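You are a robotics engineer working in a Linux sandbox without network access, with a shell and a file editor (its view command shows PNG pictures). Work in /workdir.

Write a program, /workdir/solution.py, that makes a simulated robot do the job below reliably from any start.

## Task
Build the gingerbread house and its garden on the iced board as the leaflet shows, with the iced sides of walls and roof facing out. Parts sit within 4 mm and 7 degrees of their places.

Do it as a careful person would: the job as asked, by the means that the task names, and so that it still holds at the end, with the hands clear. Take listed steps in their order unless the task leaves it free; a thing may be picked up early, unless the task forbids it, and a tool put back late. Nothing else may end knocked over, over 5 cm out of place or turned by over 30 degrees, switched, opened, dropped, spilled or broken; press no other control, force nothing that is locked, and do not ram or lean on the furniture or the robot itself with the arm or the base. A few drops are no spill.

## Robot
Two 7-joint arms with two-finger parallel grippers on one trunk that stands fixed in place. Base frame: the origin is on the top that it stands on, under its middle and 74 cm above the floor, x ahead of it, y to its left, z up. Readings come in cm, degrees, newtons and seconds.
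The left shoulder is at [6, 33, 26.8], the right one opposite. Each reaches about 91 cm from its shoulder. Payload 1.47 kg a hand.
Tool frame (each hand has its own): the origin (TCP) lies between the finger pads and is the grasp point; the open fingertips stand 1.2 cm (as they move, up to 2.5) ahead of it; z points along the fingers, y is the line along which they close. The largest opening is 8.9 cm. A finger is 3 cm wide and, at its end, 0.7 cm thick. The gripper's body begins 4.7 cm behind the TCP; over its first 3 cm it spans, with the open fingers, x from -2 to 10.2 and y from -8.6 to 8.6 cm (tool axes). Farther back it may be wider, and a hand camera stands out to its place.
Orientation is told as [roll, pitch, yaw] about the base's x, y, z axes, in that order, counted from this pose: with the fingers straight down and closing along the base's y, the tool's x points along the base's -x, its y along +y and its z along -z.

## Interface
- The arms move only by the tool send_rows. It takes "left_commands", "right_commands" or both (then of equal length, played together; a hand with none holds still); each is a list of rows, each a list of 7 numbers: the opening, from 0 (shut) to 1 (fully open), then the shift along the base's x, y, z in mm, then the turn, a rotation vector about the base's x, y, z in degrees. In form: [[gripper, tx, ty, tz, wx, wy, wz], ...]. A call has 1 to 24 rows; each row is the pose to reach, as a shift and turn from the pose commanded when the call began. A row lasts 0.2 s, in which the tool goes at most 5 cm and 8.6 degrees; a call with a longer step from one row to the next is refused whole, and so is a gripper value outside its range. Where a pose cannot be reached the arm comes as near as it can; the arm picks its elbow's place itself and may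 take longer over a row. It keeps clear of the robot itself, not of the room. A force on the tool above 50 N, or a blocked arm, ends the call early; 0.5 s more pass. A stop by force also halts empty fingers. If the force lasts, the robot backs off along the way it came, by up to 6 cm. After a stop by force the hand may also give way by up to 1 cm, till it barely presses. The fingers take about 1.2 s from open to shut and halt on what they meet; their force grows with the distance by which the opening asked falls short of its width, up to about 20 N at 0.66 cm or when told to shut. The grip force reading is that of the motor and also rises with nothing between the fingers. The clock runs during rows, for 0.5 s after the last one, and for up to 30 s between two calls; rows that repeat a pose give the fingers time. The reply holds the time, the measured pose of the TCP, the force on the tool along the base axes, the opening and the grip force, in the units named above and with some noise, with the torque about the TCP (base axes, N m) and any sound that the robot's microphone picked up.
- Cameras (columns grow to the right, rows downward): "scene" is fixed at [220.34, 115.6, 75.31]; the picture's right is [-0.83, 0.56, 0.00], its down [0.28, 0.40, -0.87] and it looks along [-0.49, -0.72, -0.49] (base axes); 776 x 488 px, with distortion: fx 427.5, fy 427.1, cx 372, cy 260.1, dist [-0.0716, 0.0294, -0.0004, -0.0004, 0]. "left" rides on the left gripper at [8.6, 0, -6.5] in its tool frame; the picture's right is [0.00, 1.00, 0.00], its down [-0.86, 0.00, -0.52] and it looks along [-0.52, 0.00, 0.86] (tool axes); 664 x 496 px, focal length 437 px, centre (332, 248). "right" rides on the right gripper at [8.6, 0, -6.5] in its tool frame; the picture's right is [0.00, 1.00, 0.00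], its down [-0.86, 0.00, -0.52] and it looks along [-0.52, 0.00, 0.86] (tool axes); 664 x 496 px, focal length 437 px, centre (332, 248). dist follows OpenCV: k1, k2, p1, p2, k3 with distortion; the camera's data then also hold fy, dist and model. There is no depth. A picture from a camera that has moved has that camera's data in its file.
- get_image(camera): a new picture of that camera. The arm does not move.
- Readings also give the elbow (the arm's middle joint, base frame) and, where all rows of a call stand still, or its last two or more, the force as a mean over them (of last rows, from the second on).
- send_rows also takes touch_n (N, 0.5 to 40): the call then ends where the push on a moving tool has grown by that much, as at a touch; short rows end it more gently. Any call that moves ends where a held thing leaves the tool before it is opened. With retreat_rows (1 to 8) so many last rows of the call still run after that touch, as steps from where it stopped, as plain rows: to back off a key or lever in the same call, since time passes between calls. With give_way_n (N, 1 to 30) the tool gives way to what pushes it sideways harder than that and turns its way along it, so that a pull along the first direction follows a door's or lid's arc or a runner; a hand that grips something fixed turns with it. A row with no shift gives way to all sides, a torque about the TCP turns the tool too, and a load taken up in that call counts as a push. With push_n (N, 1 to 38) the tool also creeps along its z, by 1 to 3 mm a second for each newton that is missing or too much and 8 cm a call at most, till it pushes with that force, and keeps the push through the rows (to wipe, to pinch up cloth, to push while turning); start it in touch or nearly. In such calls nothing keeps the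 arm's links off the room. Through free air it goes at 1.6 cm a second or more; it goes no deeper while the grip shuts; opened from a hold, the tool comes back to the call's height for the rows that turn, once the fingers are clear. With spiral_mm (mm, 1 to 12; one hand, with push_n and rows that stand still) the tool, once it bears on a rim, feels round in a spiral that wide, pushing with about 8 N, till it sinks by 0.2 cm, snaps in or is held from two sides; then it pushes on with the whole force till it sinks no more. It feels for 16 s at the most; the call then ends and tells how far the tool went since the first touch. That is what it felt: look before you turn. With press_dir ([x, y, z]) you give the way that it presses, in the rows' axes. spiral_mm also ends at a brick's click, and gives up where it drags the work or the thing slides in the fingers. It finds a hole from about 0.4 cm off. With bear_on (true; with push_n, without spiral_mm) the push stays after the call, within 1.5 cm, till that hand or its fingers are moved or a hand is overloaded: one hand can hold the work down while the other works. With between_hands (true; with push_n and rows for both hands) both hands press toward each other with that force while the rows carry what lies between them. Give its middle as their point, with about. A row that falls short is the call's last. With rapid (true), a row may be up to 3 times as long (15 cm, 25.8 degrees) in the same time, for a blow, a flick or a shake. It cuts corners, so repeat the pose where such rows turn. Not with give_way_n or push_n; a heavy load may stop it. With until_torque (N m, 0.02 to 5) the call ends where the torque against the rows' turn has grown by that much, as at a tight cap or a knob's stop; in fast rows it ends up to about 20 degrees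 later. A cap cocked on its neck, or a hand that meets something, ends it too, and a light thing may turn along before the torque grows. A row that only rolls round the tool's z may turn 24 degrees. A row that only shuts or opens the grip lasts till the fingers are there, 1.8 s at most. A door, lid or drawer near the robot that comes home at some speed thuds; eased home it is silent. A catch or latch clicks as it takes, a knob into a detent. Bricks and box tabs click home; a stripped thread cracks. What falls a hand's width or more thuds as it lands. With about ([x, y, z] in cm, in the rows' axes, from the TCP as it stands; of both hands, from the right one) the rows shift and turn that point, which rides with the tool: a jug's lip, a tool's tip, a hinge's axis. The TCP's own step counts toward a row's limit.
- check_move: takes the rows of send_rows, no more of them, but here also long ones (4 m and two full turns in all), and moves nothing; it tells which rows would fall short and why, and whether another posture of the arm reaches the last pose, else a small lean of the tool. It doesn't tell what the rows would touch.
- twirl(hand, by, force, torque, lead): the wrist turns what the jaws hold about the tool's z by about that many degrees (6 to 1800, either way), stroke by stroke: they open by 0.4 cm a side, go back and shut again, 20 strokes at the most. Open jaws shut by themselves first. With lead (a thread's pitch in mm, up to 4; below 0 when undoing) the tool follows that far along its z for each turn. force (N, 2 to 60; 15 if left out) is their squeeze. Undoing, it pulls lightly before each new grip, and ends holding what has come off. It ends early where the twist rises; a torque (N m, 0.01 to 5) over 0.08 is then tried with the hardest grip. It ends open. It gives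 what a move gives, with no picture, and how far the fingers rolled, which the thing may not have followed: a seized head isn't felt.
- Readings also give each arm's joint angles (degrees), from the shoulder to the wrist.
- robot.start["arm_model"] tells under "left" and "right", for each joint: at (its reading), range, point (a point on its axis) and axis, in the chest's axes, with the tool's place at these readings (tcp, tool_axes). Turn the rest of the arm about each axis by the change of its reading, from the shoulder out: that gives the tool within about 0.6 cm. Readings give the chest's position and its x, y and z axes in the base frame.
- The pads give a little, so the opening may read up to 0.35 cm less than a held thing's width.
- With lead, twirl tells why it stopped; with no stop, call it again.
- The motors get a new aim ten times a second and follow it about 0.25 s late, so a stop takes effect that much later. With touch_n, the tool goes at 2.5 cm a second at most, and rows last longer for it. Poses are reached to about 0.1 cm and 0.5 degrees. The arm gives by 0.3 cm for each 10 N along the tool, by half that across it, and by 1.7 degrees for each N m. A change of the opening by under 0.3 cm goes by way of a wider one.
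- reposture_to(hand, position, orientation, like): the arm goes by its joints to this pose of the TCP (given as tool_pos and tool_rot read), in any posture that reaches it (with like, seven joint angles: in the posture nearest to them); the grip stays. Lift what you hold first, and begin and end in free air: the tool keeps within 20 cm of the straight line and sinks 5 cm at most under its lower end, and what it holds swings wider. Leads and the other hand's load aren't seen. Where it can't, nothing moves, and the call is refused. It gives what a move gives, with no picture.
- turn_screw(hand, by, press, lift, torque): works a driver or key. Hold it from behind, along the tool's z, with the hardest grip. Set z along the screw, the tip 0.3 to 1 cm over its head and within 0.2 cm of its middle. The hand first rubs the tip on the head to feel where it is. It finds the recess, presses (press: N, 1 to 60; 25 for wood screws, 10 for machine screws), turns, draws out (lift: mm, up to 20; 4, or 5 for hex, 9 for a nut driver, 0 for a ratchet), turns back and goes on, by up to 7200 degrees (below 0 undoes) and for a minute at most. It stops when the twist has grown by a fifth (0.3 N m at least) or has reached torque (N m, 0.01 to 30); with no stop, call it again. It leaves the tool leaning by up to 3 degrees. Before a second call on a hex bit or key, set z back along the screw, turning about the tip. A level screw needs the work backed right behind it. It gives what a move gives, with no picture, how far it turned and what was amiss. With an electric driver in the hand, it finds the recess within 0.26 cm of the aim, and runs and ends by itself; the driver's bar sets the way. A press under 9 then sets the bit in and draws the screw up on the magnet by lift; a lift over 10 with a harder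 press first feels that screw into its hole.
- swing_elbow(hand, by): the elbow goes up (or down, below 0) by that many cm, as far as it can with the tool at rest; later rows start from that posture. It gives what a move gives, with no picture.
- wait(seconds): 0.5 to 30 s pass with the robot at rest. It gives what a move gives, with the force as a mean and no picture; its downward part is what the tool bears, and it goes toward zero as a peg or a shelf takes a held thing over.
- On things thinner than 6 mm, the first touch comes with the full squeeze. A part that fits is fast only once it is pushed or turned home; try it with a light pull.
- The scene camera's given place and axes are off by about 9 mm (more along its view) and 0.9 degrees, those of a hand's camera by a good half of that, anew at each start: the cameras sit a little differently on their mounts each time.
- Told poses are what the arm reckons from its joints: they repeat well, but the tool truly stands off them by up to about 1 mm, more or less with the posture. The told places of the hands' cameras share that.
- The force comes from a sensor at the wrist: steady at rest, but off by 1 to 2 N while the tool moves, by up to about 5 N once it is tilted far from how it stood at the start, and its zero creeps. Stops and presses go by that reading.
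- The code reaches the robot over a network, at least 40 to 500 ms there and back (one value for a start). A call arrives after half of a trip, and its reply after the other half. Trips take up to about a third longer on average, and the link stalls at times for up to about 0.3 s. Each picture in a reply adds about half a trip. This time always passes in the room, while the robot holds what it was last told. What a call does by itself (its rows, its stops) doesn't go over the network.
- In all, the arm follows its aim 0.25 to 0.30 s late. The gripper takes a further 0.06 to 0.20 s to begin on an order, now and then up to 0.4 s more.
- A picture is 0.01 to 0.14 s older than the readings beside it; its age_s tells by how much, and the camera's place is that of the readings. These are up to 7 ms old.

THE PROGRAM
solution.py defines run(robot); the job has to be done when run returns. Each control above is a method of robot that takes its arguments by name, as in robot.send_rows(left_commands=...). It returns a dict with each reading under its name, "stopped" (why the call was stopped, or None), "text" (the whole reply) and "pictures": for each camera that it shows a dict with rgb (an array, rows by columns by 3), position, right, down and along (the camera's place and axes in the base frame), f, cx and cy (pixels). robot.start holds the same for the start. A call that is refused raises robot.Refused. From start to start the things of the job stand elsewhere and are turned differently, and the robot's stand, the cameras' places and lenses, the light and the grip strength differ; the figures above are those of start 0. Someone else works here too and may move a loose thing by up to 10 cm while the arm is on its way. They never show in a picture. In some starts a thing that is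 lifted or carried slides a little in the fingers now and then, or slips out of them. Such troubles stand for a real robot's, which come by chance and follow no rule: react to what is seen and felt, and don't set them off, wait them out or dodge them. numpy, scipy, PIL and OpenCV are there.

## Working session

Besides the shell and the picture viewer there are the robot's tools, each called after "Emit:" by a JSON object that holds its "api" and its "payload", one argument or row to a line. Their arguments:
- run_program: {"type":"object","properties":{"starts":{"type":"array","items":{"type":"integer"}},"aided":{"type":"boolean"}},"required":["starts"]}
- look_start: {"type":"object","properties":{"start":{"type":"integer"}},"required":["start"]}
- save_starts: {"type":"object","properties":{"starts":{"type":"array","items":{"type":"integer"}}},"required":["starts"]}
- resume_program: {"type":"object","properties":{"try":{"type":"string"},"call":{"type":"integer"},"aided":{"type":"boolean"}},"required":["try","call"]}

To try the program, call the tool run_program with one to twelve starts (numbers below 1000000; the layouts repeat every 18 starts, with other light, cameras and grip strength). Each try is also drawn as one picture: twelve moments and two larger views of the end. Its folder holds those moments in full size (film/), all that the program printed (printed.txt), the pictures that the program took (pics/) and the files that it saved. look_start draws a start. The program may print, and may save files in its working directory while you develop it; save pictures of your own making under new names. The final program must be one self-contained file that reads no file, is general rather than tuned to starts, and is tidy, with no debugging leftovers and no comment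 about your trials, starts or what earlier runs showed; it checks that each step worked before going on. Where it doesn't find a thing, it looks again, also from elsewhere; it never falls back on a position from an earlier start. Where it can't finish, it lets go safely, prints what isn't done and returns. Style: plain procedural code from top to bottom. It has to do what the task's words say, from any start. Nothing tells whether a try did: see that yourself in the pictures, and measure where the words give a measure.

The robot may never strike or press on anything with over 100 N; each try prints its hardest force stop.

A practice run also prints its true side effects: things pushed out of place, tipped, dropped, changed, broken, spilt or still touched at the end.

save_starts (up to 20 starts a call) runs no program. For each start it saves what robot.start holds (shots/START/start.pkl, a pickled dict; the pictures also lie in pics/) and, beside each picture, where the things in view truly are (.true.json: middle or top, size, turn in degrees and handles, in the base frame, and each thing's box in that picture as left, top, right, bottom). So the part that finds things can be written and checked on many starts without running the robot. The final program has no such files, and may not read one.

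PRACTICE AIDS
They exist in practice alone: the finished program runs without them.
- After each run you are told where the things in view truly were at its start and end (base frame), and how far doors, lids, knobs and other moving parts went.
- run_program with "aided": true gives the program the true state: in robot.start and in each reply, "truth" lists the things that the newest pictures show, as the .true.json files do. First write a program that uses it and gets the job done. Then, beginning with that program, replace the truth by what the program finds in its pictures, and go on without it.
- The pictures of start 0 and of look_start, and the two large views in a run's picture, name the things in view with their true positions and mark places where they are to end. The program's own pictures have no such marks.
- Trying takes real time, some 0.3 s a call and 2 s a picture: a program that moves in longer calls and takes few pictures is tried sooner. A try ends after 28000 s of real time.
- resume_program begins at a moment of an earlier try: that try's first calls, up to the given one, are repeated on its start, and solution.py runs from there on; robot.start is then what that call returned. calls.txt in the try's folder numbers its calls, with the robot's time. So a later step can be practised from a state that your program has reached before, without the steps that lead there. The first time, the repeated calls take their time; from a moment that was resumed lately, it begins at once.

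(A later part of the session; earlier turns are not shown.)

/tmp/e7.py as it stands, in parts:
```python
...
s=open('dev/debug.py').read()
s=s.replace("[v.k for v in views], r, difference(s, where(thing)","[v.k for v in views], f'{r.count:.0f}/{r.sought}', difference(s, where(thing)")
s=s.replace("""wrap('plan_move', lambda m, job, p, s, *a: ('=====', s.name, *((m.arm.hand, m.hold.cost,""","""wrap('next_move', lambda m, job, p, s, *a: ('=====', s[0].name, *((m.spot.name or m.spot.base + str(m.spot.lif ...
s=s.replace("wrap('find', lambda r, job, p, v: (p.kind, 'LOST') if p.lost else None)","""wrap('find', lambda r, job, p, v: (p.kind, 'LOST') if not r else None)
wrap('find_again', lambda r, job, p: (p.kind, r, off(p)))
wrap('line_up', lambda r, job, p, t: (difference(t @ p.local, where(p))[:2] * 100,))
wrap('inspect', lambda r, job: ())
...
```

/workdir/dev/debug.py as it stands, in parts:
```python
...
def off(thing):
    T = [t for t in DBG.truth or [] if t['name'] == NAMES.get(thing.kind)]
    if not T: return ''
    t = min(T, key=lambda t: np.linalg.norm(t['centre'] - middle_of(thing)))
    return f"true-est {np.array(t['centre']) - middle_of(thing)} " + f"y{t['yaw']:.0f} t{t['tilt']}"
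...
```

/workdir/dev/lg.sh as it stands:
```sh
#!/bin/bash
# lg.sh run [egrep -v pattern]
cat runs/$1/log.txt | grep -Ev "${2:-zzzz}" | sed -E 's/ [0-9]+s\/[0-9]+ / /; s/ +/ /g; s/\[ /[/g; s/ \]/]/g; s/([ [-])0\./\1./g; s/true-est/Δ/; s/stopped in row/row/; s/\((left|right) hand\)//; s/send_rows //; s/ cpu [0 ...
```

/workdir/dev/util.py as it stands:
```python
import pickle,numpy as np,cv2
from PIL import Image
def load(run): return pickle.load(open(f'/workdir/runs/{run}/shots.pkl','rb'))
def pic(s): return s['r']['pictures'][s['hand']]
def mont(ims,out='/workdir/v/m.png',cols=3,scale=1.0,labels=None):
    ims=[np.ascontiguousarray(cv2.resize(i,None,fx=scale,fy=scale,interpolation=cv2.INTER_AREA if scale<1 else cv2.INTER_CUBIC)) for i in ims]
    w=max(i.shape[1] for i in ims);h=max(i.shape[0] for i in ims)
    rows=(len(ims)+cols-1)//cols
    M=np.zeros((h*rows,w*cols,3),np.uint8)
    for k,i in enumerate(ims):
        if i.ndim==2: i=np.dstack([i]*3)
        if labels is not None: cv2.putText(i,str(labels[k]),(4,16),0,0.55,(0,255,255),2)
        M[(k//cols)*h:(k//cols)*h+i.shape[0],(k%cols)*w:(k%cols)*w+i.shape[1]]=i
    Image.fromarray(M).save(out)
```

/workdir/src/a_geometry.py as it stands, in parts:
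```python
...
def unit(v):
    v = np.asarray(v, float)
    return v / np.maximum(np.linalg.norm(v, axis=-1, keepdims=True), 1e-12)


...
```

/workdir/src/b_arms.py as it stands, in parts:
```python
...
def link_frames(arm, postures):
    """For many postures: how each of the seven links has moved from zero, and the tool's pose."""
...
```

```bash
cd /workdir && cat > dev/t23.py <<'E'
exec(open('dev/off.py').read())
rows,a=pickle.load(open('runs/030_start33/rows.pkl','rb'));arm=SimpleNamespace(**a)
print(rows[0][4][:400])
print(arm.limits.tolist())
for q0,q,q1,t,text in rows:
    e=q if q1 is None else q1
    P=link_frames(arm,np.linspace(q0,e,30))[-1][:,:3,3]
    d=unit(P[-1]-P[0]);s=np.clip((P-P[0])@d,0,np.linalg.norm(P[-1]-P[0]));dev=np.linalg.norm(P-P[0]-s[:,None]*d,axis=1).max()
    L=np.linalg.norm(np.diff(P,axis=0),axis=1).sum()
    print(f'{t:5.2f} max{np.abs(e-q0).max():4.0f} max6 {np.abs(e-q0)[:6].max():4.0f} L{L:4.0f} dev{dev:5.1f} sink{min(P[0,2],P[-1,2])-P[:,2].min():4.1f} ratio {np.abs(e-q0).max()/max(t-.6,.1):.0f}', 'REF' if q1 is None else f'off {np.abs(q1-q).max():.0f}', (q.round(),q1.round()) if q1 is not None and np.abs(q1-q).max()>12 else '')
E
python3 dev/t23.py
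```

```text
time_s: 16.9
left_tool_pos: [30.0, 52.03, 38.84]
left_tool_rot: [0.1, 0.1, -90.0]
left_wrist_force: [-0.4, -0.3, 0.0]
left_moment: [0.04, -0.07, 0.0]
left_finger_gap: 8.88
left_grasp_force: 0.2
left_joint angles: [31.5, -49.7, -38.4, 117.3, -29.3, 103.4, 86.8]
left_elbow: [-9.09, 46.1, 48.91]
right_tool_pos: [40.47, 21.06, 34.28]
right_tool_rot: [0.0, -14.4, -18.7]
right_wrist_force: [-0.6, -0.4, 
[[-175.0, 175.0], [-116.0, 118.0], [-175.0, 175.0], [-3.0, 181.0], [-175.0, 175.0], [-95.0, 178.0], [-175.0, 175.0]]
 4.80 max 184 max6   87 L  87 dev 19.4 sink 0.0 ratio 44 off 3 
 2.70 max  41 max6   41 L  35 dev  3.5 sink 0.0 ratio 20 off 2 
 5.00 max 155 max6   33 L  36 dev  4.1 sink 0.0 ratio 35 off 2 
 2.80 max  82 max6   61 L  19 dev  4.1 sink 0.2 ratio 37 off 1 
 2.30 max  60 max6   60 L  22 dev  2.2 sink 1.1 ratio 35 off 1 
 6.30 max 265 max6   49 L  37 dev  4.9 sink 0.0 ratio 47 off 1 
 6.50 max 274 max6   51 L  33 dev  3.5 sink 0.0 ratio 46 off 22 (array([ 78.,   1., -45.,  87.,  -6., 111., 158.]), array([ 56.,   1., -23.,  86.,  -6., 111., 158.]))
 5.30 max 220 max6   45 L  24 dev  2.3 sink 0.0 ratio 47 off 3 
 1.90 max  36 max6   36 L  26 dev  2.0 sink 0.0 ratio 28 off 1 
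 3.10 max  64 max6   64 L  80 dev 18.0 sink 0.0 ratio 26 off 0 
 2.20 max  16 max6   16 L  16 dev  1.0 sink 0.0 ratio 10 off 1 
 5.50 max 183 max6   36 L  23 dev  2.2 sink 0.0 ratio 37 off 1 
 3.60 max 129 max6   25 L  16 dev  0.9 sink 0.2 ratio 43 off 0 
 4.70 max 182 max6   42 L  45 dev  5.6 sink 0.5 ratio 44 off 5 
 2.60 max  35 max6   35 L  56 dev  8.0 sink 0.0 ratio 17 off 3 
 3.20 max  60 max6   60 L  62 dev 10.4 sink 0.0 ratio 23 off 1 
 4.20 max 120 max6   34 L  13 dev  1.7 sink 0.0 ratio 33 off 1 
 2.70 max  79 max6   34 L  28 dev  1.4 sink 0.0 ratio 38 off 0 
 3.10 max  94 max6   27 L  17 dev  0.8 sink 0.0 ratio 38 off 1 
 2.80 max  47 max6   47 L  40 dev  6.2 sink 0.0 ratio 21 off 1 
 3.10 max  61 max6   37 L  26 dev  3.0 sink 0.0 ratio 24 off 0 
 3.50 max 122 max6   81 L  45 dev  7.1 sink 0.0 ratio 42 off 2 
 3.20 max  69 max6   69 L  66 dev 12.9 sink 0.0 ratio 26 off 2 
 4.30 max 122 max6   35 L  40 dev  5.5 sink 0.0 ratio 33 off 1 
 2.00 max  44 max6   44 L  18 dev  1.5 sink 0.0 ratio 32 off 1 
 3.80 max 128 max6   64 L  32 dev  5.3 sink 0.0 ratio 40 off 0 
 4.30 max 158 max6   80 L  37 dev  7.2 sink 0.0 ratio 43 off 0 
 2.90 max  90 max6   51 L  13 dev  1.8 sink 0.0 ratio 39 off 3 
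 5.00 max 200 max6   14 L  20 dev  1.1 sink 0.0 ratio 45 off 5 
 1.80 max  34 max6   28 L  25 dev  2.1 sink 0.0 ratio 28 off 1 
 3.00 max  89 max6   64 L  19 dev  1.7 sink 0.4 ratio 37 off 14 (array([ 68.,   3., -65.,  88.,  10.,  97.,  46.]), array([ 54.,   2., -51.,  88.,   9.,  97.,  46.]))
 5.30 max 213 max6   55 L  29 dev  1.8 sink 0.0 ratio 45 off 1 
 2.50 max  65 max6   44 L  38 dev  6.1 sink 0.0 ratio 34 off 1 
 2.60 max  79 max6   79 L  51 dev  7.3 sink 0.0 ratio 40 off 3 
 1.90 max  27 max6   27 L  36 dev  3.0 sink 1.0 ratio 21 off 0 
 5.20 max 211 max6   88 L  30 dev  6.8 sink 0.0 ratio 46 off 1 
 4.60 max 179 max6   12 L   6 dev  0.3 sink 0.0 ratio 45 off 0 
 2.20 max  48 max6   48 L  19 dev  1.7 sink 0.0 ratio 30 off 2 
 2.60 max  38 max6   31 L  40 dev  3.7 sink 0.0 ratio 19 off 2 
 2.30 max  62 max6   56 L  89 dev 18.7 sink 0.0 ratio 37 off 1 
 4.80 max 147 max6   64 L  87 dev 18.3 sink 0.0 ratio 35 off 3 
 3.10 max  97 max6   89 L  65 dev 12.5 sink 0.0 ratio 39 off 0 
 6.80 max 292 max6   52 L  31 dev  3.8 sink 0.5 ratio 47 off 2 
 2.10 max  51 max6   51 L  28 dev  4.1 sink 1.1 ratio 34 off 12 
 2.90 max  89 max6   44 L  39 dev  4.7 sink 0.0 ratio 39 off 0 
 2.10 max  43 max6   35 L   9 dev  1.5 sink 0.0 ratio 29 off 1 
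 2.80 max  49 max6   49 L  25 dev  2.4 sink 0.0 ratio 22 off 1 
 4.00 max 151 max6   21 L  10 dev  0.6 sink 0.0 ratio 44 off 3 
 3.90 max 141 max6   55 L  21 dev  5.2 sink 0.0 ratio 43 off 3 
 2.50 max  32 max6   32 L  25 dev  1.9 sink 0.0 ratio 17 off 1 
 1.40 max  17 max6   17 L  14 dev  0.7 sink 0.0 ratio 21 off 1 
 1.40 max  17 max6   17 L  15 dev  0.8 sink 0.0 ratio 21 off 0 
 1.40 max  17 max6   17 L  17 dev  0.8 sink 0.0 ratio 21 off 2 
 2.50 max  30 max6   17 L  29 dev  2.1 sink 0.0 ratio 16 off 6 
 1.60 max  29 max6   29 L  26 dev  2.0 sink 0.2 ratio 29 off 0 
 1.70 max  29 max6   23 L  23 dev  1.8 sink 0.0 ratio 26 off 0 
 1.60 max  24 max6   24 L  30 dev  2.3 sink 0.0 ratio 24 off 4 
 1.60 max  24 max6   24 L  31 dev  2.2 sink 0.0 ratio 24 off 2 
 1.80 max  34 max6   24 L  20 dev  0.8 sink 0.0 ratio 28 off 4 
 2.60 max  35 max6   23 L  21 dev  1.1 sink 0.0 ratio 17 off 2 
 1.80 max  35 max6   24 L  20 dev  1.4 sink 0.0 ratio 29 off 1 
 2.00 max  34 max6   23 L  17 dev  1.3 sink 0.0 ratio 24 off 1 
 2.20 max  17 max6   17 L  14 dev  0.5 sink 0.0 ratio 10 off 0 
 1.60 max  16 max6   16 L  14 dev  0.5 sink 0.0 ratio 16 off 2 
 1.60 max  17 max6   17 L  15 dev  0.6 sink 0.0 ratio 17 off 1 
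 2.50 max  66 max6   24 L  13 dev  1.3 sink 0.0 ratio 35 off 3 
 2.50 max  69 max6   22 L  11 dev  0.8 sink 0.0 ratio 36 off 2 
 2.50 max  69 max6   20 L  12 dev  0.3 sink 0.0 ratio 37 off 2 
 2.70 max  81 max6   16 L   4 dev  0.2 sink 0.0 ratio 39 off 2 
 1.40 max  18 max6   18 L   6 dev  0.3 sink 0.0 ratio 23 off 3 
 1.50 max  19 max6   19 L   7 dev  0.1 sink 0.0 ratio 21 off 4 
 1.60 max  24 max6   24 L   6 dev  0.3 sink 0.0 ratio 24 off 1 
 1.50 max  21 max6   21 L   5 dev  0.7 sink 0.1 ratio 23 off 1 
 1.50 max  23 max6   23 L   9 dev  0.8 sink 0.0 ratio 25 off 2 
 1.60 max  22 max6   22 L  14 dev  0.7 sink 0.0 ratio 23 off 0 
 1.60 max  25 max6   25 L   9 dev  0.8 sink 0.1 ratio 25 off 2 
 1.60 max  24 max6   24 L   9 dev  0.5 sink 0.0 ratio 24 off 4 
 1.50 max  17 max6   17 L   9 dev  0.3 sink 0.0 ratio 19 off 2 
 1.80 max  26 max6   26 L   9 dev  0.3 sink 0.0 ratio 22 off 1 
 1.60 max  22 max6   22 L   8 dev  0.3 sink 0.0 ratio 22 off 1 
 1.60 max  22 max6   22 L   6 dev  0.3 sink 0.0 ratio 22 off 0 
 1.50 max  21 max6   21 L   5 dev  0.3 sink 0.0 ratio 24 off 1 
 1.90 max  43 max6   22 L   5 dev  0.1 sink 0.0 ratio 33 off 0 
 2.00 max  43 max6   22 L   6 dev  0.1 sink 0.0 ratio 31 off 1 
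 1.90 max  42 max6   22 L   7 dev  0.2 sink 0.0 ratio 32 off 0 
 1.90 max  42 max6   22 L   8 dev  0.3 sink 0.0 ratio 32 off 0 
 1.90 max  43 max6   23 L   9 dev  0.4 sink 0.0 ratio 33 off 1 
 2.00 max  42 max6   22 L  11 dev  0.5 sink 0.0 ratio 30 off 1 
 3.50 max 120 max6   23 L   6 dev  0.3 sink 0.0 ratio 41 off 1 
 3.40 max 119 max6   24 L   6 dev  0.3 sink 0.0 ratio 43 off 2 
 2.40 max  63 max6   18 L   9 dev  0.3 sink 0.0 ratio 35 off 1 
 2.30 max  63 max6   18 L   9 dev  0.4 sink 0.0 ratio 37 off 3 
 2.30 max  63 max6   18 L  10 dev  0.3 sink 0.0 ratio 37 off 1 
 2.80 max  70 max6   17 L  10 dev  0.4 sink 0.0 ratio 32 off 6 
 2.50 max  72 max6   17 L  10 dev  0.4 sink 0.0 ratio 38 off 4 
 2.50 max  70 max6   17 L   9 dev  0.5 sink 0.0 ratio 37 off 1 
 1.70 max  23 max6   23 L  19 dev  0.8 sink 0.0 ratio 21 off 1 
 1.60 max  16 max6   16 L  19 dev  0.9 sink 0.0 ratio 16 off 2 
 2.20 max  16 max6   16 L  18 dev  0.7 sink 0.0 ratio 10 off 5 
 2.60 max  38 max6   18 L  16 dev  0.8 sink 0.0 ratio 19 off 2 
 1.80 max  38 max6   18 L  15 dev  0.7 sink 0.1 ratio 31 off 14 (array([ 38.,   4., -13.,  89.,  10., 104.,  48.]), array([ 24.,   4.,   1.,  89.,  10., 104.,  49.]))
 1.90 max  39 max6   29 L  14 dev  0.8 sink 0.0 ratio 30 off 4 
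 2.10 max  48 max6   23 L   9 dev  0.4 sink 0.0 ratio 32 off 1 
 2.00 max  48 max6   21 L  10 dev  0.5 sink 0.0 ratio 35 off 1 
 2.10 max  48 max6   22 L  12 dev  0.6 sink 0.0 ratio 32 off 0 
 2.10 max  49 max6   24 L   4 dev  0.5 sink 0.0 ratio 33 off 2 
 2.10 max  49 max6   24 L   4 dev  0.2 sink 0.0 ratio 33 off 2 
 2.10 max  49 max6   24 L   5 dev  0.2 sink 0.0 ratio 33 off 1 
 2.10 max  43 max6   16 L  22 dev  1.4 sink 0.0 ratio 29 off 2 
 2.80 max  42 max6   16 L  22 dev  1.4 sink 0.0 ratio 19 off 3 
 3.70 max  94 max6   20 L  25 dev  1.9 sink 0.0 ratio 30 off 1 
 2.90 max  95 max6   18 L  22 dev  1.7 sink 0.0 ratio 41 off 1 
```

```bash
cd /workdir && dev/lg.sh 029_start21 "fit_deck|settle|line_up|stop left" | awk '/FILL right tree tip/{f=1;next} f{print} /FILL right candy/{exit}' | cut -c1-170 | awk '/push_home False|\] hold \[/{c++; if(c>8 && c%14>1) next} {print}'
```

```text
[609 p115] next_move ===== left candy cane garden rack1.2 left w .96 .60 .60 1.64 gap 2.36 2.36 hover 2.20
[612 p116] fit still_there cane [116] 103/115 [.01 . -. -. -. .17] Δ [-.04 -.14 .01] y26 t90
[616 p117] agree reach_round cane [117] 82/109
[619 p117] grip True calls 3 .96 .51 17.70 | 18
[620 p117] take True 17.90 Δ [-.07 -.12 .08] y26 t90
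[624 p119] hold [119 118] 77/93 32/39 [-.02 -.04 .68] Δ [.07 .04 .08] y-150 t0
[633 p119] stop left [40.26 34.68 6.87] [-.6 -.7 .8] .96 17.50 row 6 
[633 p119] push_home False [-. .02 .97]
[636 p121] hold [120 121] 77/91 30/40 [.04 .03 .19] Δ [.02 .02 .08] y-150 t1
[643 p121] stop left [40.27 34.65 6.93] [-1.2 -.8 .5] .96 18.00 row 6 
[643 p121] push_home False [. .01 1.06]
[646 p123] hold [122 123] 75/92 28/39 [-.01 .04 .39] Δ [.06 -. .07] y-150 t0
[654 p123] stop left [40.21 34.71 6.93] [-1.3 -1.1 .7] .96 17.90 row 7 
[654 p123] push_home False [-.08 .02 1.02]
[657 p125] hold [124 125] 76/91 31/39 [-.04 .01 -.37] Δ [.01 -.03 .16] y-150 t1
[665 p125] stop left [40.29 34.68 6.96] [-1.3 -1.3 .5] .96 16.40 row 7 
[665 p125] push_home False [.01 .01 1.03]
[675 p127] stop left [40.29 34.68 6.99] [-1.0 -1.0 1.2] .96 17.40 row 6 
[684 p129] stop left [40.19 34.66 7.0] [-1.0 -1.0 .9] .96 16.90 row 6 
[691 p131] stop left [40.33 34.68 7.04] [-1.1 -1.0 .9] .96 17.80 row 5 
[691 p131] push_home False [.06 .01 1.12]
[694 p133] hold [132 133] 78/92 34/42 [.03 .02 .05] Δ [.04 .01 .07] y-150 t1
[698 p133] stop left [40.26 34.6 7.08] [-1.2 -.9 1.3] .96 17.40 row 5 
[706 p135] stop left [40.23 34.61 7.06] [-1.0 -.7 1.1] .96 17.60 row 4 
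[719 p137] stop left [40.42 34.69 7.06] [-.5 -.9 1.3] .96 17.00 row 6 
[729 p139] stop left [40.13 34.63 7.02] [-1.1 -.8 .8] .96 17.20 row 5 
[739 p141] stop left [40.36 34.65 7.06] [-1.2 -1.2 1.3] .96 17.40 row 5 
[751 p143] stop left [40.24 34.66 7.06] [-1.1 -1.1 .6] .96 17.80 row 6 
[761 p145] stop left [40.29 34.62 7.02] [-1.1 -.8 1.1] .96 17.50 row 5 
[761 p145] push_home False [.03 .02 1.1]
[764 p147] hold [146 147] 79/92 35/41 [.02 .03 .55] Δ [.02 -.02 .19] y-150 t3
[769 p147] stop left [40.2 34.65 7.02] [-1.0 -.8 1.1] .96 17.70 row 6 
[783 p149] stop left [40.4 34.57 7.12] [-1.1 -.9 1.1] .96 17.00 row 5 
[794 p151] stop left [40.3 34.71 7.09] [-1.1 -.8 .8] .96 17.40 row 6 
[805 p153] stop left [40.3 34.67 7.08] [-.8 -.5 .9] .96 17.50 row 5 
[812 p155] stop left [40.24 34.69 7.07] [-1.5 -.8 .7] .96 17.50 row 6 
[826 p157] stop left [40.28 34.7 7.02] [-1.5 -.5 .9] .96 18.00 row 6 
[835 p159] stop left [40.39 34.7 7.17] [-1.3 -1.3 .9] .96 17.10 row 4 
[835 p159] push_home False [.05 -.06 1.19]
[838 p161] hold [160 161] 77/91 35/41 [-. -.02 -.15] Δ [.05 -.04 .16] y-150 t3
[843 p161] stop left [40.26 34.64 7.15] [-1.5 -1.2 .5] .96 17.50 row 5 
[848 p163] put False Δ [.02 -.02 .09] y-150 t4
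[848 p163] next_move ===== None garden rack1.2 left w .96 .00 .00 1.23 gap None 2.36 hover 2.20
[858 p165] stop left [40.26 34.68 5.97] [-1.3 -.9 1.4] .96 17.20 row 17 
[858 p165] push_home True [.02 -.05 -.]
[867 p169] put True Δ [.04 -.05 .15] y-150 t0
[867 p169] next_move ===== left candy cane left candy cane left w .96 .50 .50 1.56 gap 2.36 2.36 hover 2.20
[870 p170] fit still_there cane [170] 86/103 [-.05 -.02 -.02 .75 -.8 -.68] Δ [-.01 -.1 .13] y-150 t0
[876 p170] grip True calls 3 .96 .51 19.00 | 19
[877 p170] take True .20 Δ [-1.72 .95 -8.23] y119 t90
[877 p170] holding False .52 .20
[877 p170] put False Δ [-1.72 .95 1.82] y119 t90
[878 p170] stop reposture_to left [38.53 36.55 14.36] [-1.2 -.6 .9] .52 .00 stopped : the held thing left the tool 
[878 p170] travel FAILED left [2.1 -10.6 -10.8 141.2 2.8 62.2 -160.4] [-1.15 -24.39 -4.07 151.8 2.11 57.46 -146.]
[882 p172] pin_down cane True [36.35 37.43 2.31] [-. 1. -.] Δ [.05 -.13 -.01] y118 t90
[882 p172] find_again cane True Δ [.05 -.13 -.01] y118 t90
[882 p172] next_move ===== left candy cane garden rack1.2 left w .96 .20 1.48 2.70 gap 1.46 2.36 hover 2.20
[885 p173] fit still_there cane [173] 106/121 [-.02 -.01 -. . -. -.09] Δ [.07 -.12 -.] y118 t90
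[889 p174] agree reach_round cane [174] 82/119
[892 p174] grip True calls 3 .96 .51 18.10 | 18
[893 p174] take True 17.80 Δ [.06 -.02 .02] y118 t90
[894 p174] REFUSED reposture_to it found no way there; nothing moved
[903 p176] stop left [39.06 39.23 5.43] [-1.3 -.6 1.0] .96 17.40 row 17 
[903 p176] push_home True [.01 . -.01]
[911 p180] put True Δ [.17 .71 -.] y14 t7
[911 p180] next_move ===== left candy cane left candy cane left w .96 .00 .00 .76 gap 2.36 2.36 hover 2.20
[915 p181] fit still_there cane [181] 55/103 [.15 .02 -.05 -6.74 2.64 -16.79] Δ [. .51 .] y14 t7
[915 p181] still_there False Δ [. .51 .] y14 t7
[915 p181] reach_round False Δ [. .51 .] y14 t7
[917 p181] take False .10 Δ [. .51 .] y14 t7
[925 p185] pin_down cane True [40.28 37.48 4.63] [-.11 -.05 .99] Δ [-.08 -.08 -.03] y14 t7
[925 p185] find_again cane True Δ [-.08 -.08 -.03] y14 t7
[925 p185] next_move ===== left candy cane left candy cane left w .96 .50 .50 1.16 gap 2.36 2.36 hover 2.20
[928 p186] fit still_there cane [186] 100/109 [.06 -.03 -.02 -.97 .67 -.73] Δ [-.14 -.05 -.] y14 t7
[932 p187] agree reach_round cane [187] 31/118
[935 p187] grip True calls 3 .96 .51 18.60 | 19
[936 p187] take True 18.80 Δ [-.09 -.06 -.06] y14 t7
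[949 p189] stop left [40.74 -13.91 8.69] [-1.3 -.9 .4] .96 18.60 row 9 
[950 p189] stop left [40.74 -13.91 8.52] [-1.5 -.8 .8] .96 19.10 row 4 
[951 p189] stop left [40.74 -13.92 8.51] [-1.6 -.2 1.0] .96 19.00 row 4 
[959 p191] stop left [40.79 -13.86 9.0] [-1.1 -1.7 .3] .96 18.30 row 5 
[967 p193] stop left [40.75 -13.88 8.81] [-1.4 -1.0 .6] .96 18.70 row 6 
[974 p195] stop left [40.8 -13.92 9.2] [-.9 -.5 .4] .96 18.80 row 3 
[974 p195] push_home False [-. -.02 1.29]
[977 p197] hold [196 197] 35/47 17/23 [.02 -.01 .33] Δ [.07 .13 -.57] y-89 t2
[982 p197] stop left [40.84 -13.86 9.38] [-1.2 -1.2 .0] .96 18.60 row 3 
[989 p199] stop left [40.72 -13.91 9.25] [-1.2 -1.4 .3] .96 18.60 row 2 
[999 p201] stop left [40.81 -13.92 8.52] [-1.5 -.4 1.1] .96 18.50 row 11 
[1000 p201] stop left [40.81 -13.92 8.52] [-1.6 -.4 1.2] .96 19.00 row 4 
[1001 p201] stop left [40.81 -13.92 8.52] [-1.1 -.6 1.3] .96 18.60 row 4 
[1010 p203] stop left [40.76 -13.95 9.17] [-1.2 -1.5 -.1] .96 19.00 row 4 
[1019 p205] stop left [40.77 -14.0 8.96] [-1.5 -1.5 .2] .96 18.90 row 6 
[1027 p207] stop left [40.71 -13.94 9.12] [-.8 -1.9 -.3] .96 18.90 row 4 
[1036 p209] stop left [40.79 -13.87 9.39] [-1.2 -1.5 .4] .96 18.50 row 3 
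[1036 p209] push_home False [.02 .06 1.5]
[1039 p211] hold [210 211] 36/49 18/23 [.01 .04 .07] Δ [-.04 .17 -.48] y-89 t6
[1044 p211] stop left [40.73 -13.9 8.49] [-1.2 -.1 .9] .96 18.90 row 11 
[1045 p211] stop left [40.73 -13.9 8.49] [-1.1 -.1 1.2] .96 18.80 row 4 
[1046 p211] stop left [40.73 -13.9 8.49] [-1.1 -.2 1.0] .96 18.90 row 4 
[1054 p213] stop left [40.8 -13.97 9.45] [-2.0 -.4 .6] .96 18.70 row 3 
[1064 p215] stop left [40.9 -14.06 8.94] [-2.2 .0 .0] .96 18.20 row 7 
[1072 p217] stop left [40.81 -14.03 9.25] [-1.5 -1.1 -.4] .96 18.50 row 3 
[1080 p219] stop left [40.83 -13.92 9.15] [-1.5 -.9 .3] .96 18.40 row 3 
[1090 p221] stop left [40.74 -14.03 8.47] [-1.3 -.1 .8] .96 18.90 row 11 
[1091 p221] stop left [40.74 -14.02 8.47] [-1.1 -.1 .9] .96 19.10 row 3 
[1092 p221] stop left [40.74 -14.03 8.47] [-1.2 -.4 1.2] .96 19.20 row 4 
[1102 p223] stop left [40.73 -14.02 8.44] [-1.1 -.6 1.0] .96 19.00 row 10 
[1103 p223] stop left [40.74 -14.03 8.43] [-1.2 -.4 1.2] .96 19.00 row 4 
[1104 p223] stop left [40.74 -14.03 8.43] [-1.1 -.2 1.3] .96 19.10 row 4 
[1104 p223] push_home False [.01 . .6]
[1107 p225] hold [224 225] 35/48 20/23 [.03 .04 .27] Δ [-.04 .06 -.5] y-89 t8
[1112 p225] stop left [40.75 -14.04 8.72] [-1.4 -.7 .3] .96 19.00 row 8 
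[1119 p227] stop left [40.71 -14.08 8.46] [-1.6 -.3 .9] .96 18.50 row 12 
[1120 p227] stop left [40.71 -14.09 8.45] [-1.3 -.2 1.3] .96 18.40 row 4 
[1121 p227] stop left [40.71 -14.08 8.45] [-1.2 -.2 1.5] .96 18.90 row 4 
[1133 p229] stop left [40.74 -13.98 8.96] [-1.5 -.3 .1] .96 19.30 row 5 
[1141 p231] stop left [40.78 -13.96 8.88] [-1.7 -.4 .0] .96 18.60 row 5 
[1146 p233] put False Δ [-.02 .06 -.47] y-89 t9
[1146 p233] next_move ===== None garden rack1.2 left w .96 .00 .00 .80 gap None 2.36 hover 2.20
[1148 p233] stop reposture_to left [39.09 37.93 13.09] [-1.4 -.6 .3] .52 .00 stopped : the held thing left the tool 
[1148 p233] holding False .52 .00
[1148 p233] put False Δ [-.76 1.16 .92] y3 t90
[1152 p235] pin_down cane True [38.36 39.05 1.44] [-.93 -.36 -.] Δ [-.06 .05 -.04] y3 t90
[1152 p235] find_again cane True Δ [-.06 .05 -.04] y3 t90
[1152 p235] next_move ===== left candy cane garden rack1.2 left w .96 .60 .60 1.55 gap 2.36 2.36 hover 2.20
[1155 p236] fit still_there cane [236] 104/113 [-. . -. -. -. .18] Δ [-.01 -.13 -.] y56 t90
[1159 p237] agree reach_round cane [237] 80/107
[1162 p237] grip True calls 3 .96 .51 19.30 | 20
[1163 p237] take True 20.00 Δ [.06 -.12 -.04] y56 t90
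[1164 p237] REFUSED reposture_to it found no way there; nothing moved
[1165 p237] stop reposture_to left [40.75 39.56 9.14] [-1.4 -1.7 .7] .41 .10 stopped : the held thing left the tool 
[1165 p237] travel FAILED left [6.8 8.6 .7 134.3 -34.4 66.5 49.1] [37.09 13.86 -.57 133.53 -44.45 81.72 154.]
[1165 p237] holding False .41 .10
[1165 p237] put False Δ [-1.54 -2.88 .92] y3 t90
[1169 p239] pin_down cane False [38.43 41.11 2.54] [-.12 -.31 -.94] Δ [-.13 -2.01 -1.14] y3 t90
[1191 p249] pin_down cane True [40.04 52.4 .48] [. -1. .] Δ [-.04 -. .02] y-7 t90
[1191 p249] find_again cane True Δ [-.04 -. .02] y-7 t90
[1191 p249] next_move ===== left candy cane garden rack1.2 left w .96 .60 .60 1.49 gap 2.36 2.36 hover 2.20
[1194 p250] fit still_there cane [250] 105/115 [-.01 .03 -. . -. -.05] Δ [-.03 -.03 .02] y-7 t90
[1198 p251] agree reach_round cane [251] 96/109
[1201 p251] grip True calls 3 .96 .51 19.60 | 20
[1202 p251] take True 19.30 Δ [-.12 .01 -.] y-7 t90
[1203 p251] REFUSED reposture_to it found no way there; nothing moved
[1213 p253] stop left [40.27 33.6 5.93] [-1.5 .1 1.1] .96 19.50 row 16 
[1213 p253] push_home True [-.08 -.03 .01]
[1221 p257] put True Δ [-. -.04 .08] y151 t1
[1221 p257] next_move ===== left candy cane left candy cane left w .96 .00 .00 1.30 gap 2.36 2.36 hover 2.20
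[1224 p258] fit still_there cane [258] 93/101 [-.06 .02 -.02 -.3 -.87 .61] Δ [.04 -.01 .08] y151 t1
[1230 p258] grip True calls 3 .96 .51 19.10 | 20
[1231 p258] take True 19.10 Δ [.02 -.07 .09] y151 t1
[1232 p258] stop reposture_to left [46.17 8.67 23.72] [-4.1 -3.7 .7] .52 .10 stopped : the held thing left the tool 
[1232 p258] posture off left 87.80
[1232 p258] travel FAILED left [7.8 -.7 22.7 116.3 1.5 63.9 55.8] [39.88 27.29 16.03 96.85 -8.73 56.99 -30.]
[1232 p258] holding False .52 .10
[1232 p258] put False Δ [.9 14.34 1.82] y29 t90
[1236 p260] pin_down cane False [47.4 7.41 .48] [-. 1. .] Δ [. 15.69 1.82] y29 t90
[1242 p263] pin_down cane True [47.41 23.24 2.3] [-. 1. .] Δ [-.01 -.14 -.] y29 t90
[1242 p263] find_again cane True Δ [-.01 -.14 -.] y29 t90
[1242 p263] next_move ===== left candy cane garden rack1.2 left w .96 1.00 2.45 3.39 gap 1.46 2.36 hover 2.20
[1245 p264] fit still_there cane [264] 104/114 [.04 -.08 -. -. -. .2] Δ [-.05 -.06 -.] y29 t90
[1249 p265] agree reach_round cane [265] 50/94
[1252 p265] grip True calls 3 .96 .51 19.00 | 19
[1253 p265] take True 18.70 Δ [-.03 -.09 -.02] y29 t90
[1262 p267] stop left [39.04 28.91 6.18] [-1.8 .0 .2] .96 19.20 row 16 
[1262 p267] push_home True [-.01 .03 -.]
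[1270 p271] put True Δ [-.23 .04 -.05] y179 t5
[1270 p271] next_move ===== left candy cane left candy cane left w .96 .50 .50 2.18 gap 2.36 2.36 hover 2.20
[1273 p272] fit still_there cane [272] 95/103 [-.22 .04 -.08 -.29 -4.1 -.8] Δ [.01 -.01 .04] y179 t5
[1279 p272] grip True calls 3 .96 .51 19.10 | 19
[1280 p272] take True 18.60 Δ [.11 .01 .04] y179 t5
[1292 p274] stop left [40.76 -13.85 8.49] [-2.0 -.1 -.1] .96 18.70 row 16 
[1292 p274] push_home True [-. -.02 .03]
[1294 p276] hold [275 276] 5/24 10/12 [.07 . .08] Δ [.03 .09 .06] y-89 t0
[1303 p278] put True Δ [.03 -.13 -.09] y-89 t4
[1303 p278] fit seen_at cane [277 278] 139/159 [.01 -.23 .07 3.42 .66 -.28] Δ [.02 .1 -.16] y-89 t4
[1303 p278] sits_right True Δ [.03 -.13 -.09] y-89 t4
[1303 p278] FILL left candy cane True
[1303 p278] next_move ===== right candy cane NONE
[1308 p280] pin_down cane True [38.34 39.06 1.4] [-.94 -.35 .01] Δ [-.04 .04 -.] y3 t90
[1308 p280] find_again cane True Δ [-.04 .04 -.] y3 t90
[1308 p280] next_move ===== right candy cane NONE
[1308 p280] FILL right candy cane False
```

```bash
cd /workdir && cat > dev/cane.py <<'E'
import sys,re
for r in sys.argv[1:]:
    print('==',r);on=False;hold='';stops=[]
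    for l in open(f'runs/{r}/log.txt'):
        l=re.sub(r'\s+',' ',l).replace('[ ','[')
        if '=====' in l:
            on='cane' in l or ('None' in l and on)
            if on: print(l[:130])
        if not on: continue
        if ' hold [' in l: hold=l.split('] ',2)[2]
        if 'stop send_rows' in l: m=re.findall(r'\[([-\d., ]+)\]',l);stops.append(f'{m[-2]} F {m[-1]}'.replace(',',''))
        if 'line_up' in l: lu=l.split('line_up')[1];stops=[]
        if 'push_home' in l: print('  ',l.split('push_home')[1][:26],'|',stops[-1] if stops else '',len(stops),'|',hold.replace('true-est','Δ').replace('0.','.'))
E
python3 dev/cane.py 029_start24 029_start29 029_start30 | awk '/False/{c++; if(c>7 && c%3) next} /=====/{c=0} {print}'
```

```text
== 029_start24
[641 923s/1457 p132] next_move ===== left candy cane garden rack1.2 left w 0.96 0.60 0.60 1.82 gap 2.36 2.36 hover 2.20 cpu 10.3 
    False [-0.03 0.07 1.03]  | 44.77 58.37 6.9 F -0.5 -0.8 0.2 1 | 77/88 21/39 [.08 .06 .95] Δ [-.05 -.03 .03] y-151 t0 
    False [0.04 0.02 1.05]  | 44.76 58.3 6.87 F -0.7 -0.7 0.1 1 | 79/90 20/39 [-.02 -.05 -.65] Δ [-. .03 .1 ] y-151 t1 
    False [0.01 0.02 1.09]  | 44.83 58.29 6.94 F -0.4 -0.4 0.4 1 | 77/90 22/39 [-.01 .05 .72] Δ [-.03 .03 .05] y-151 t0 
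    False [-0. 0.04 1.08]  | 44.83 58.31 6.94 F -0.6 -0.5 0.4 1 | 80/90 22/39 [.03 .04 .37] Δ [-.03 -.03 .1 ] y-151 t1 
    False [0.05 0.03 1.04]  | 44.83 58.26 6.92 F -0.7 -0.2 0.2 1 | 78/90 22/40 [-.04 .02 -.2 ] Δ [-.07 .03 .06] y-151 t1 
    False [-0.04 0.04 1.19]  | 44.78 58.29 7.04 F -0.5 -0.7 0.1 1 | 76/89 21/42 [.08 .03 .68] Δ [.03 . .12] y-150 t1 
    False [-0.03 0.01 1.04]  | 44.77 58.28 6.93 F -0.5 -0.6 0.0 1 | 81/92 23/39 [.01 .04 .35] Δ [.01 -.05 .1 ] y-151 t2 
    False [-0.02 0.01 1.05]  | 44.76 58.32 7.0 F -0.4 -0.4 0.4 1 | 79/89 22/39 [-.01 .02 .6 ] Δ [.02 -.06 .14] y-151 t3 
    False [0.06 0.06 1.2 ]  | 44.98 58.34 7.13 F -0.5 -0.7 0.6 1 | 68/87 22/40 [-. .03 .15] Δ [.01 .05 .09] y-156 t4 
    False [0.03 0.03 1.18]  | 44.93 58.38 7.09 F -0.6 -0.5 0.9 1 | 67/87 23/40 [-.04 -.02 -.17] Δ [. .01 .13] y-156 t3 
    False [0.04 0.06 1.19]  | 44.95 58.35 7.11 F -0.9 -0.5 0.6 1 | 68/89 22/41 [-.01 .01 -.1 ] Δ [.01 -.01 .13] y-155 t3 
    False [-0.07 -0.02 1.11]  | 44.83 58.36 6.97 F -0.7 -0.3 -0.1 1 | 68/89 24/43 [.01 -.02 -.09] Δ [.06 .01 .08] y-155 t3 
[871 1152s/1890 p180] next_move ===== None garden rack0 left w 0.96 0.00 1.53 2.64 gap None 1.46 hover 1 
    True [-0.01 0.01 0.13]  | 50.78 62.13 4.9 F -0.9 0.0 -0.6 1 | 65/88 37/48 [-.07 -.07 -.8 ] Δ [-.03 .09 -.04] y-135 t90 
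[888 1176s/1945 p186] next_move ===== left candy cane garden rack1.2 left w 0.96 1.00 2.53 3.78 gap 1.46 2.36 hover 2.20 cpu 10.4 
    False [-0.03 -0.01 0.94]  | 45.67 59.33 7.07 F -0.7 -0.6 -0.7 1 | 80/99 25/59 [.05 -.13 -.02] Δ [-.02 .01 .2 ] y-120 t1 
    False [-0.04 0.03 1.04]  | 45.63 59.27 7.1 F -1.1 -0.2 -0.9 1 | 83/99 31/58 [.06 -.05 .04] Δ [-.08 .06 .04] y-120 t0 
    False [0.01 -0.08 1.04]  | 45.71 59.2 7.09 F -0.7 -0.5 -0.9 1 | 84/101 33/57 [.01 -.02 . ] Δ [-.02 .03 .02] y-120 t0 
    False [0.02 -0.01 1.11]  | 45.69 59.25 7.13 F -1.1 -0.7 -0.7 1 | 84/100 31/58 [.1 .03 .34] Δ [-.08 .06 .04] y-120 t0 
    True [-0. 0.03 -0.02]  | 45.62 59.31 6.04 F -1.1 -0.5 -0.2 1 | 84/101 33/57 [-.02 -.01 .32] Δ [-.07 .05 .07] y-121 t0 
[952 1258s/2081 p202] next_move ===== left candy cane left candy cane left w 0.96 0.00 0.00 1.17 gap 2.36 2.36 hover 2.20 
    True [0.01 -0.01 -0.1 ]  | 46.97 10.46 8.37 F -1.0 0.1 -0.5 1 | 28/42 38/56 [.04 -.01 -.63] Δ [-.04 .08 .12] y-100 t0 
[981 1306s/2165 p209] next_move ===== right candy cane right candy cane left w 0.96 1.00 1.02 5.02 gap 2.36 2.36 hover 2.20 
    True [-0. -0.02 0.02]  | 48.16 31.52 6.28 F -1.2 0.7 -0.1 1 | 36/39 55/73 [.01 .09 -.37] Δ [-.03 -.1 .08] y79 t1 
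== 029_start29
[730 1075s/1596 p136] next_move ===== left candy cane garden rack1.2 left w 0.96 0.60 1.83 3.97 gap 1.46 2.36 hover 2.20 cpu 11.4 
    True [-0.01 -0.01 -0.03]  | 39.76 38.25 5.79 F -0.3 0.2 1.6 1 | 73/89 47/55 [-.05 -.05 -.08] Δ [.05 .14 .15] y-150 t0 
[768 1154s/1711 p144] next_move ===== left candy cane left candy cane left w 0.96 0.00 0.00 1.67 gap 2.36 2.36 hover 2.20 
    True [-0.01 -0. 0.02]  | 38.23 8.07 8.57 F -0.2 0.3 1.2 1 | 22/46 34/44 [.07 -.02 -.26] Δ [.12 .01 -.01] y177 t0 
[794 1196s/1787 p151] next_move ===== right candy cane right candy cane left w 0.96 1.00 1.65 3.16 gap 1.86 2.36 hover 2.20 
    False [-0.01 -0.04 1.04]  | 59.31 9.5 7.36 F -0.3 -0.1 0.7 1 | 31/41 53/86 [.1 .08 .5 ] Δ [-.1 -. .03] y-3 t1 
    False [-0. -0.02 1.04]  | 59.3 9.55 7.4 F -0.7 -0.3 1.2 1 | 39/55 57/85 [.03 .02 .03] Δ [-.12 -.02 .12] y-3 t1 
    False [0. -0.04 0.98]  | 59.22 9.52 7.34 F -0.3 0.1 1.2 1 | 39/64 57/84 [-. . .08] Δ [-.1 .04 .08] y-4 t1 
    True [-0.01 -0.04 -0.14]  | 59.27 9.38 6.22 F -0.7 0.2 1.6 1 | 39/64 54/85 [.02 -.04 -.01] Δ [-.11 .07 .12] y-3 t0 
[864 1285s/1936 p167] next_move ===== right candy cane right candy cane left w 0.96 0.00 0.00 0.50 gap 2.36 2.36 hover 2.20 
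    False [0.07 -0.07 0.54]  | 59.71 6.91 9.06 F -0.8 0.5 2.0 3 | 27/57 1/46 [.14 -.01 -.32] Δ [-.29 .09 .49] y-3 t9 
    False [-0.09 0.01 0.59]  | 59.41 7.04 9.09 F -0.2 0.4 1.7 3 | 42/73 6/45 [.26 -.02 .17] Δ [-.48 .04 .45] y-3 t10 
    False [-0.07 0.01 0.61]  | 59.39 7.0 9.07 F -0.3 0.3 1.7 3 | 45/77 11/45 [.1 -.04 .38] Δ [-.58 .12 .41] y-3 t10 
    False [0.01 0. 0.63]  | 59.31 7.02 9.08 F -0.2 0.3 1.7 3 | 42/75 10/45 [.04 -. .23] Δ [-.61 .18 .4 ] y-3 t9 
    False [0.01 0. 0.65]  | 59.38 7.03 9.05 F -0.3 0.5 1.7 3 | 45/77 12/45 [.08 -.02 .47] Δ [-.6 .11 .44] y-3 t10 
    False [-0.01 0.02 0.62]  | 59.4 7.1 9.05 F 0.0 0.5 1.5 3 | 42/72 11/45 [-.07 .03 -.36] Δ [-.59 .13 .41] y-3 t9 
    False [-0.06 -0.05 0.62]  | 59.38 6.91 9.06 F -0.2 0.1 1.5 3 | 41/71 9/45 [-.06 -.01 -.36] Δ [-.59 .08 .47] y-2 t10 
    False [-0.02 -0. 0.66]  | 59.23 7.01 9.08 F 0.0 0.8 1.5 3 | 39/75 11/45 [.03 . .12] Δ [-.69 .13 .36] y-3 t9 
    False [0.01 0.01 0.73]  | 59.23 7.01 9.07 F 0.1 1.0 1.9 3 | 40/75 14/44 [.02 -.02 -.51] Δ [-.76 .15 .34] y-3 t10 
    False [-0.01 -0.03 0.71]  | 59.2 7.02 9.05 F -0.1 0.8 1.7 3 | 50/85 10/44 [-.03 .01 .11] Δ [-.79 .06 .3 ] y-3 t10 
    False [-0.03 0.01 0.82]  | 59.29 7.09 9.06 F 0.1 0.6 1.8 3 | 62/95 9/44 [-.03 -.06 -.24] Δ [-.74 .08 .25] y-3 t10 
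    False [0.01 0.04 0.7 ]  | 59.25 7.12 9.03 F -0.3 0.4 1.7 3 | 44/77 10/44 [.02 .02 .25] Δ [-.81 .13 .34] y-3 t10 
[1140 1600s/2639 p215] next_move ===== None garden rack1.2 left w 0.96 0.00 0.00 0.85 gap None 2.36 hover 2.20 cpu 75.4 
    True [0.04 -0.03 -0.18]  |  0 | 46/62 39/49 [-1.73 -.09 -11.99] Δ [-.06 .2 .46] y90 t11 
[1158 1656s/2708 p221] next_move ===== right candy cane right candy cane left w 0.96 0.50 0.50 1.56 gap 2.36 2.36 hover 2.20 
    False [0.03 -0.06 1.14]  | 59.71 6.83 9.59 F 0.4 0.3 1.4 1 | 26/45 36/38 [.06 -.02 .26] Δ [-.04 -.07 .1 ] y-3 t1 
    False [-0. 0.06 0.97]  | 59.6 6.92 9.45 F 0.3 0.5 0.7 1 | 46/70 37/38 [-.04 .02 -.5 ] Δ [-.06 -.09 .14] y-3 t1 
    False [-0.03 0.02 1.03]  | 59.64 6.89 9.51 F 0.1 0.6 0.6 1 | 29/44 36/38 [. .01 .06] Δ [-.13 -.1 .2 ] y-3 t1 
    False [0.02 0.07 1.04]  | 59.58 6.9 9.53 F 0.1 0.6 0.9 1 | 43/70 35/38 [-.01 -.01 -.08] Δ [-.02 -.06 .12] y-3 t1 
    False [0.03 -0.01 1.1 ]  | 59.71 6.84 9.58 F 0.0 0.8 1.0 1 | 28/45 36/38 [.01 -.01 .1 ] Δ [-.07 -.12 .23] y-3 t1 
    False [-0. -0.03 1.1 ]  | 59.64 6.75 9.59 F 0.0 0.3 1.0 1 | 43/69 35/39 [-.06 .01 -.24] Δ [-.06 -.11 .11] y-3 t1 
    False [0.03 0.03 1.11]  | 59.59 6.78 9.6 F 0.0 0.1 1.1 1 | 44/70 36/39 [.05 .02 .14] Δ [-.07 -.1 .14] y-3 t1 
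    False [-0.12 -0. 1.07]  | 59.51 6.76 9.59 F -0.2 0.2 0.9 1 | 44/70 35/39 [.01 .01 .02] Δ [-.08 -.05 .16] y-3 t1 
    False [-0.02 0.05 1.12]  | 59.62 6.8 9.59 F 0.2 -0.2 0.9 1 | 45/70 36/38 [. .01 .61] Δ [.01 -.06 .15] y-3 t1 
    False [-0. -0.04 1.1 ]  | 59.71 6.89 9.57 F -0.6 0.2 0.7 1 | 24/37 36/39 [-.08 -.01 -.66] Δ [-.03 -.03 .18] y-3 t1 
    True [-0.05 -0.04 -0.06]  | 59.67 7.0 8.39 F 0.1 0.0 0.7 1 | 24/37 37/39 [.03 -.01 .11] Δ [-.01 -.02 .09] y-3 t1 
== 029_start30
[640 936s/1458 p113] next_move ===== left candy cane garden rack1.2 left w 0.96 0.20 0.20 4.25 gap 2.36 2.36 hover 2.20 cpu 10.8 
    True [0. 0.03 0.02]  | 38.49 37.9 5.41 F 0.6 0.3 0.0 1 | 70/88 83/92 [-.09 -.02 -.23] Δ [.04 -.04 .05] y-180 t0 
[675 993s/1549 p121] next_move ===== left candy cane left candy cane left w 0.96 0.00 0.00 1.90 gap 2.36 2.36 hover 2.20 
    False [0.08 0.01 1.09]  | 38.01 -17.67 9.54 F 0.2 0.0 0.1 1 | 18/44 42/55 [.04 -.07 .15] Δ [.03 .11 .02] y-83 t0 
    True [0.04 -0.02 0.07]  | 37.94 -17.69 8.47 F 0.3 0.0 0.5 1 | 19/44 38/53 [-.01 -.03 .12] Δ [-.03 .12 .02] y-83 t0 
[712 1044s/1664 p130] next_move ===== right candy cane garden rack1.2 left w 0.96 0.60 0.60 1.74 gap 2.36 2.36 hover 2.20 cpu 9.6 
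    True [0.01 0.05 0.04]  | 39.72 33.34 5.83 F 0.1 0.4 1.0 1 | 78/92 39/55 [-.01 . -.07] Δ [.01 -.05 -.02] y-151 t0 
[755 1120s/1782 p138] next_move ===== right candy cane right candy cane left w 0.96 0.50 0.50 1.79 gap 2.36 2.36 hover 2.20 
[770 1156s/1911 p141] next_move ===== None garden rack1.2 left w 0.96 0.00 0.00 1.14 gap None 2.36 hover 2.20 cpu 51.6 
    True [0.05 0.03 0.08]  | 38.38 35.48 8.35 F 0.6 0.1 0.6 1 | 24/35 52/61 [-.17 .13 .19] Δ [.03 .02 .02] y-120 t0 
[787 1213s/2006 p147] next_move ===== right candy cane right candy cane left w 0.96 0.00 0.00 1.35 gap 2.36 2.36 hover 2.20 
    False [0.06 0. 1.01]  | 35.5 3.82 9.49 F 0.3 0.2 -0.3 1 | 29/56 27/45 [.17 -.01 -.49] Δ [.04 -.17 .13] y96 t1 
    False [0.05 0.02 0.98]  | 35.47 3.75 9.43 F 0.7 0.2 -0.2 1 | 29/56 30/45 [-.02 -.01 -.31] Δ [.03 -.21 .07] y96 t1 
    False [0.06 -0.05 1.07]  | 35.54 3.72 9.54 F 0.2 -0.2 0.1 1 | 29/56 26/44 [.03 -.01 .15] Δ [.02 -.23 .12] y96 t0 
    False [0.05 -0.05 1.09]  | 35.48 3.69 9.54 F 0.2 -0.1 -0.2 1 | 29/55 27/45 [-.03 -. -.19] Δ [.01 -.16 .07] y96 t0 
    False [0. 0.04 0.91]  | 35.42 3.82 9.38 F 0.8 -0.4 -0.1 1 | 29/56 28/44 [.02 -. .29] Δ [.01 -.22 .11] y97 t0 
    False [-0.04 -0.05 0.98]  | 35.52 3.82 9.42 F 0.6 -0.4 -0.1 1 | 29/56 28/44 [-.03 -.02 -.36] Δ [.02 -.15 .04] y97 t0 
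    False [0.01 0.01 1.11]  | 35.4 3.67 9.52 F 0.5 -0.4 0.0 1 | 31/59 27/44 [.02 -.01 -.35] Δ [.07 -.21 .02] y96 t0 
    False [0.02 -0.01 1.16]  | 35.63 3.7 9.56 F 0.6 0.0 0.0 1 | 33/61 27/43 [-.02 -. -.16] Δ [.11 -.14 .13] y97 t1 
    True [0.12 -0.02 -0. ]  | 35.43 3.74 8.38 F 0.4 0.1 0.2 2 | 31/57 27/44 [-.03 -. -.26] Δ [.01 -.16 .07] y97 t1 
```

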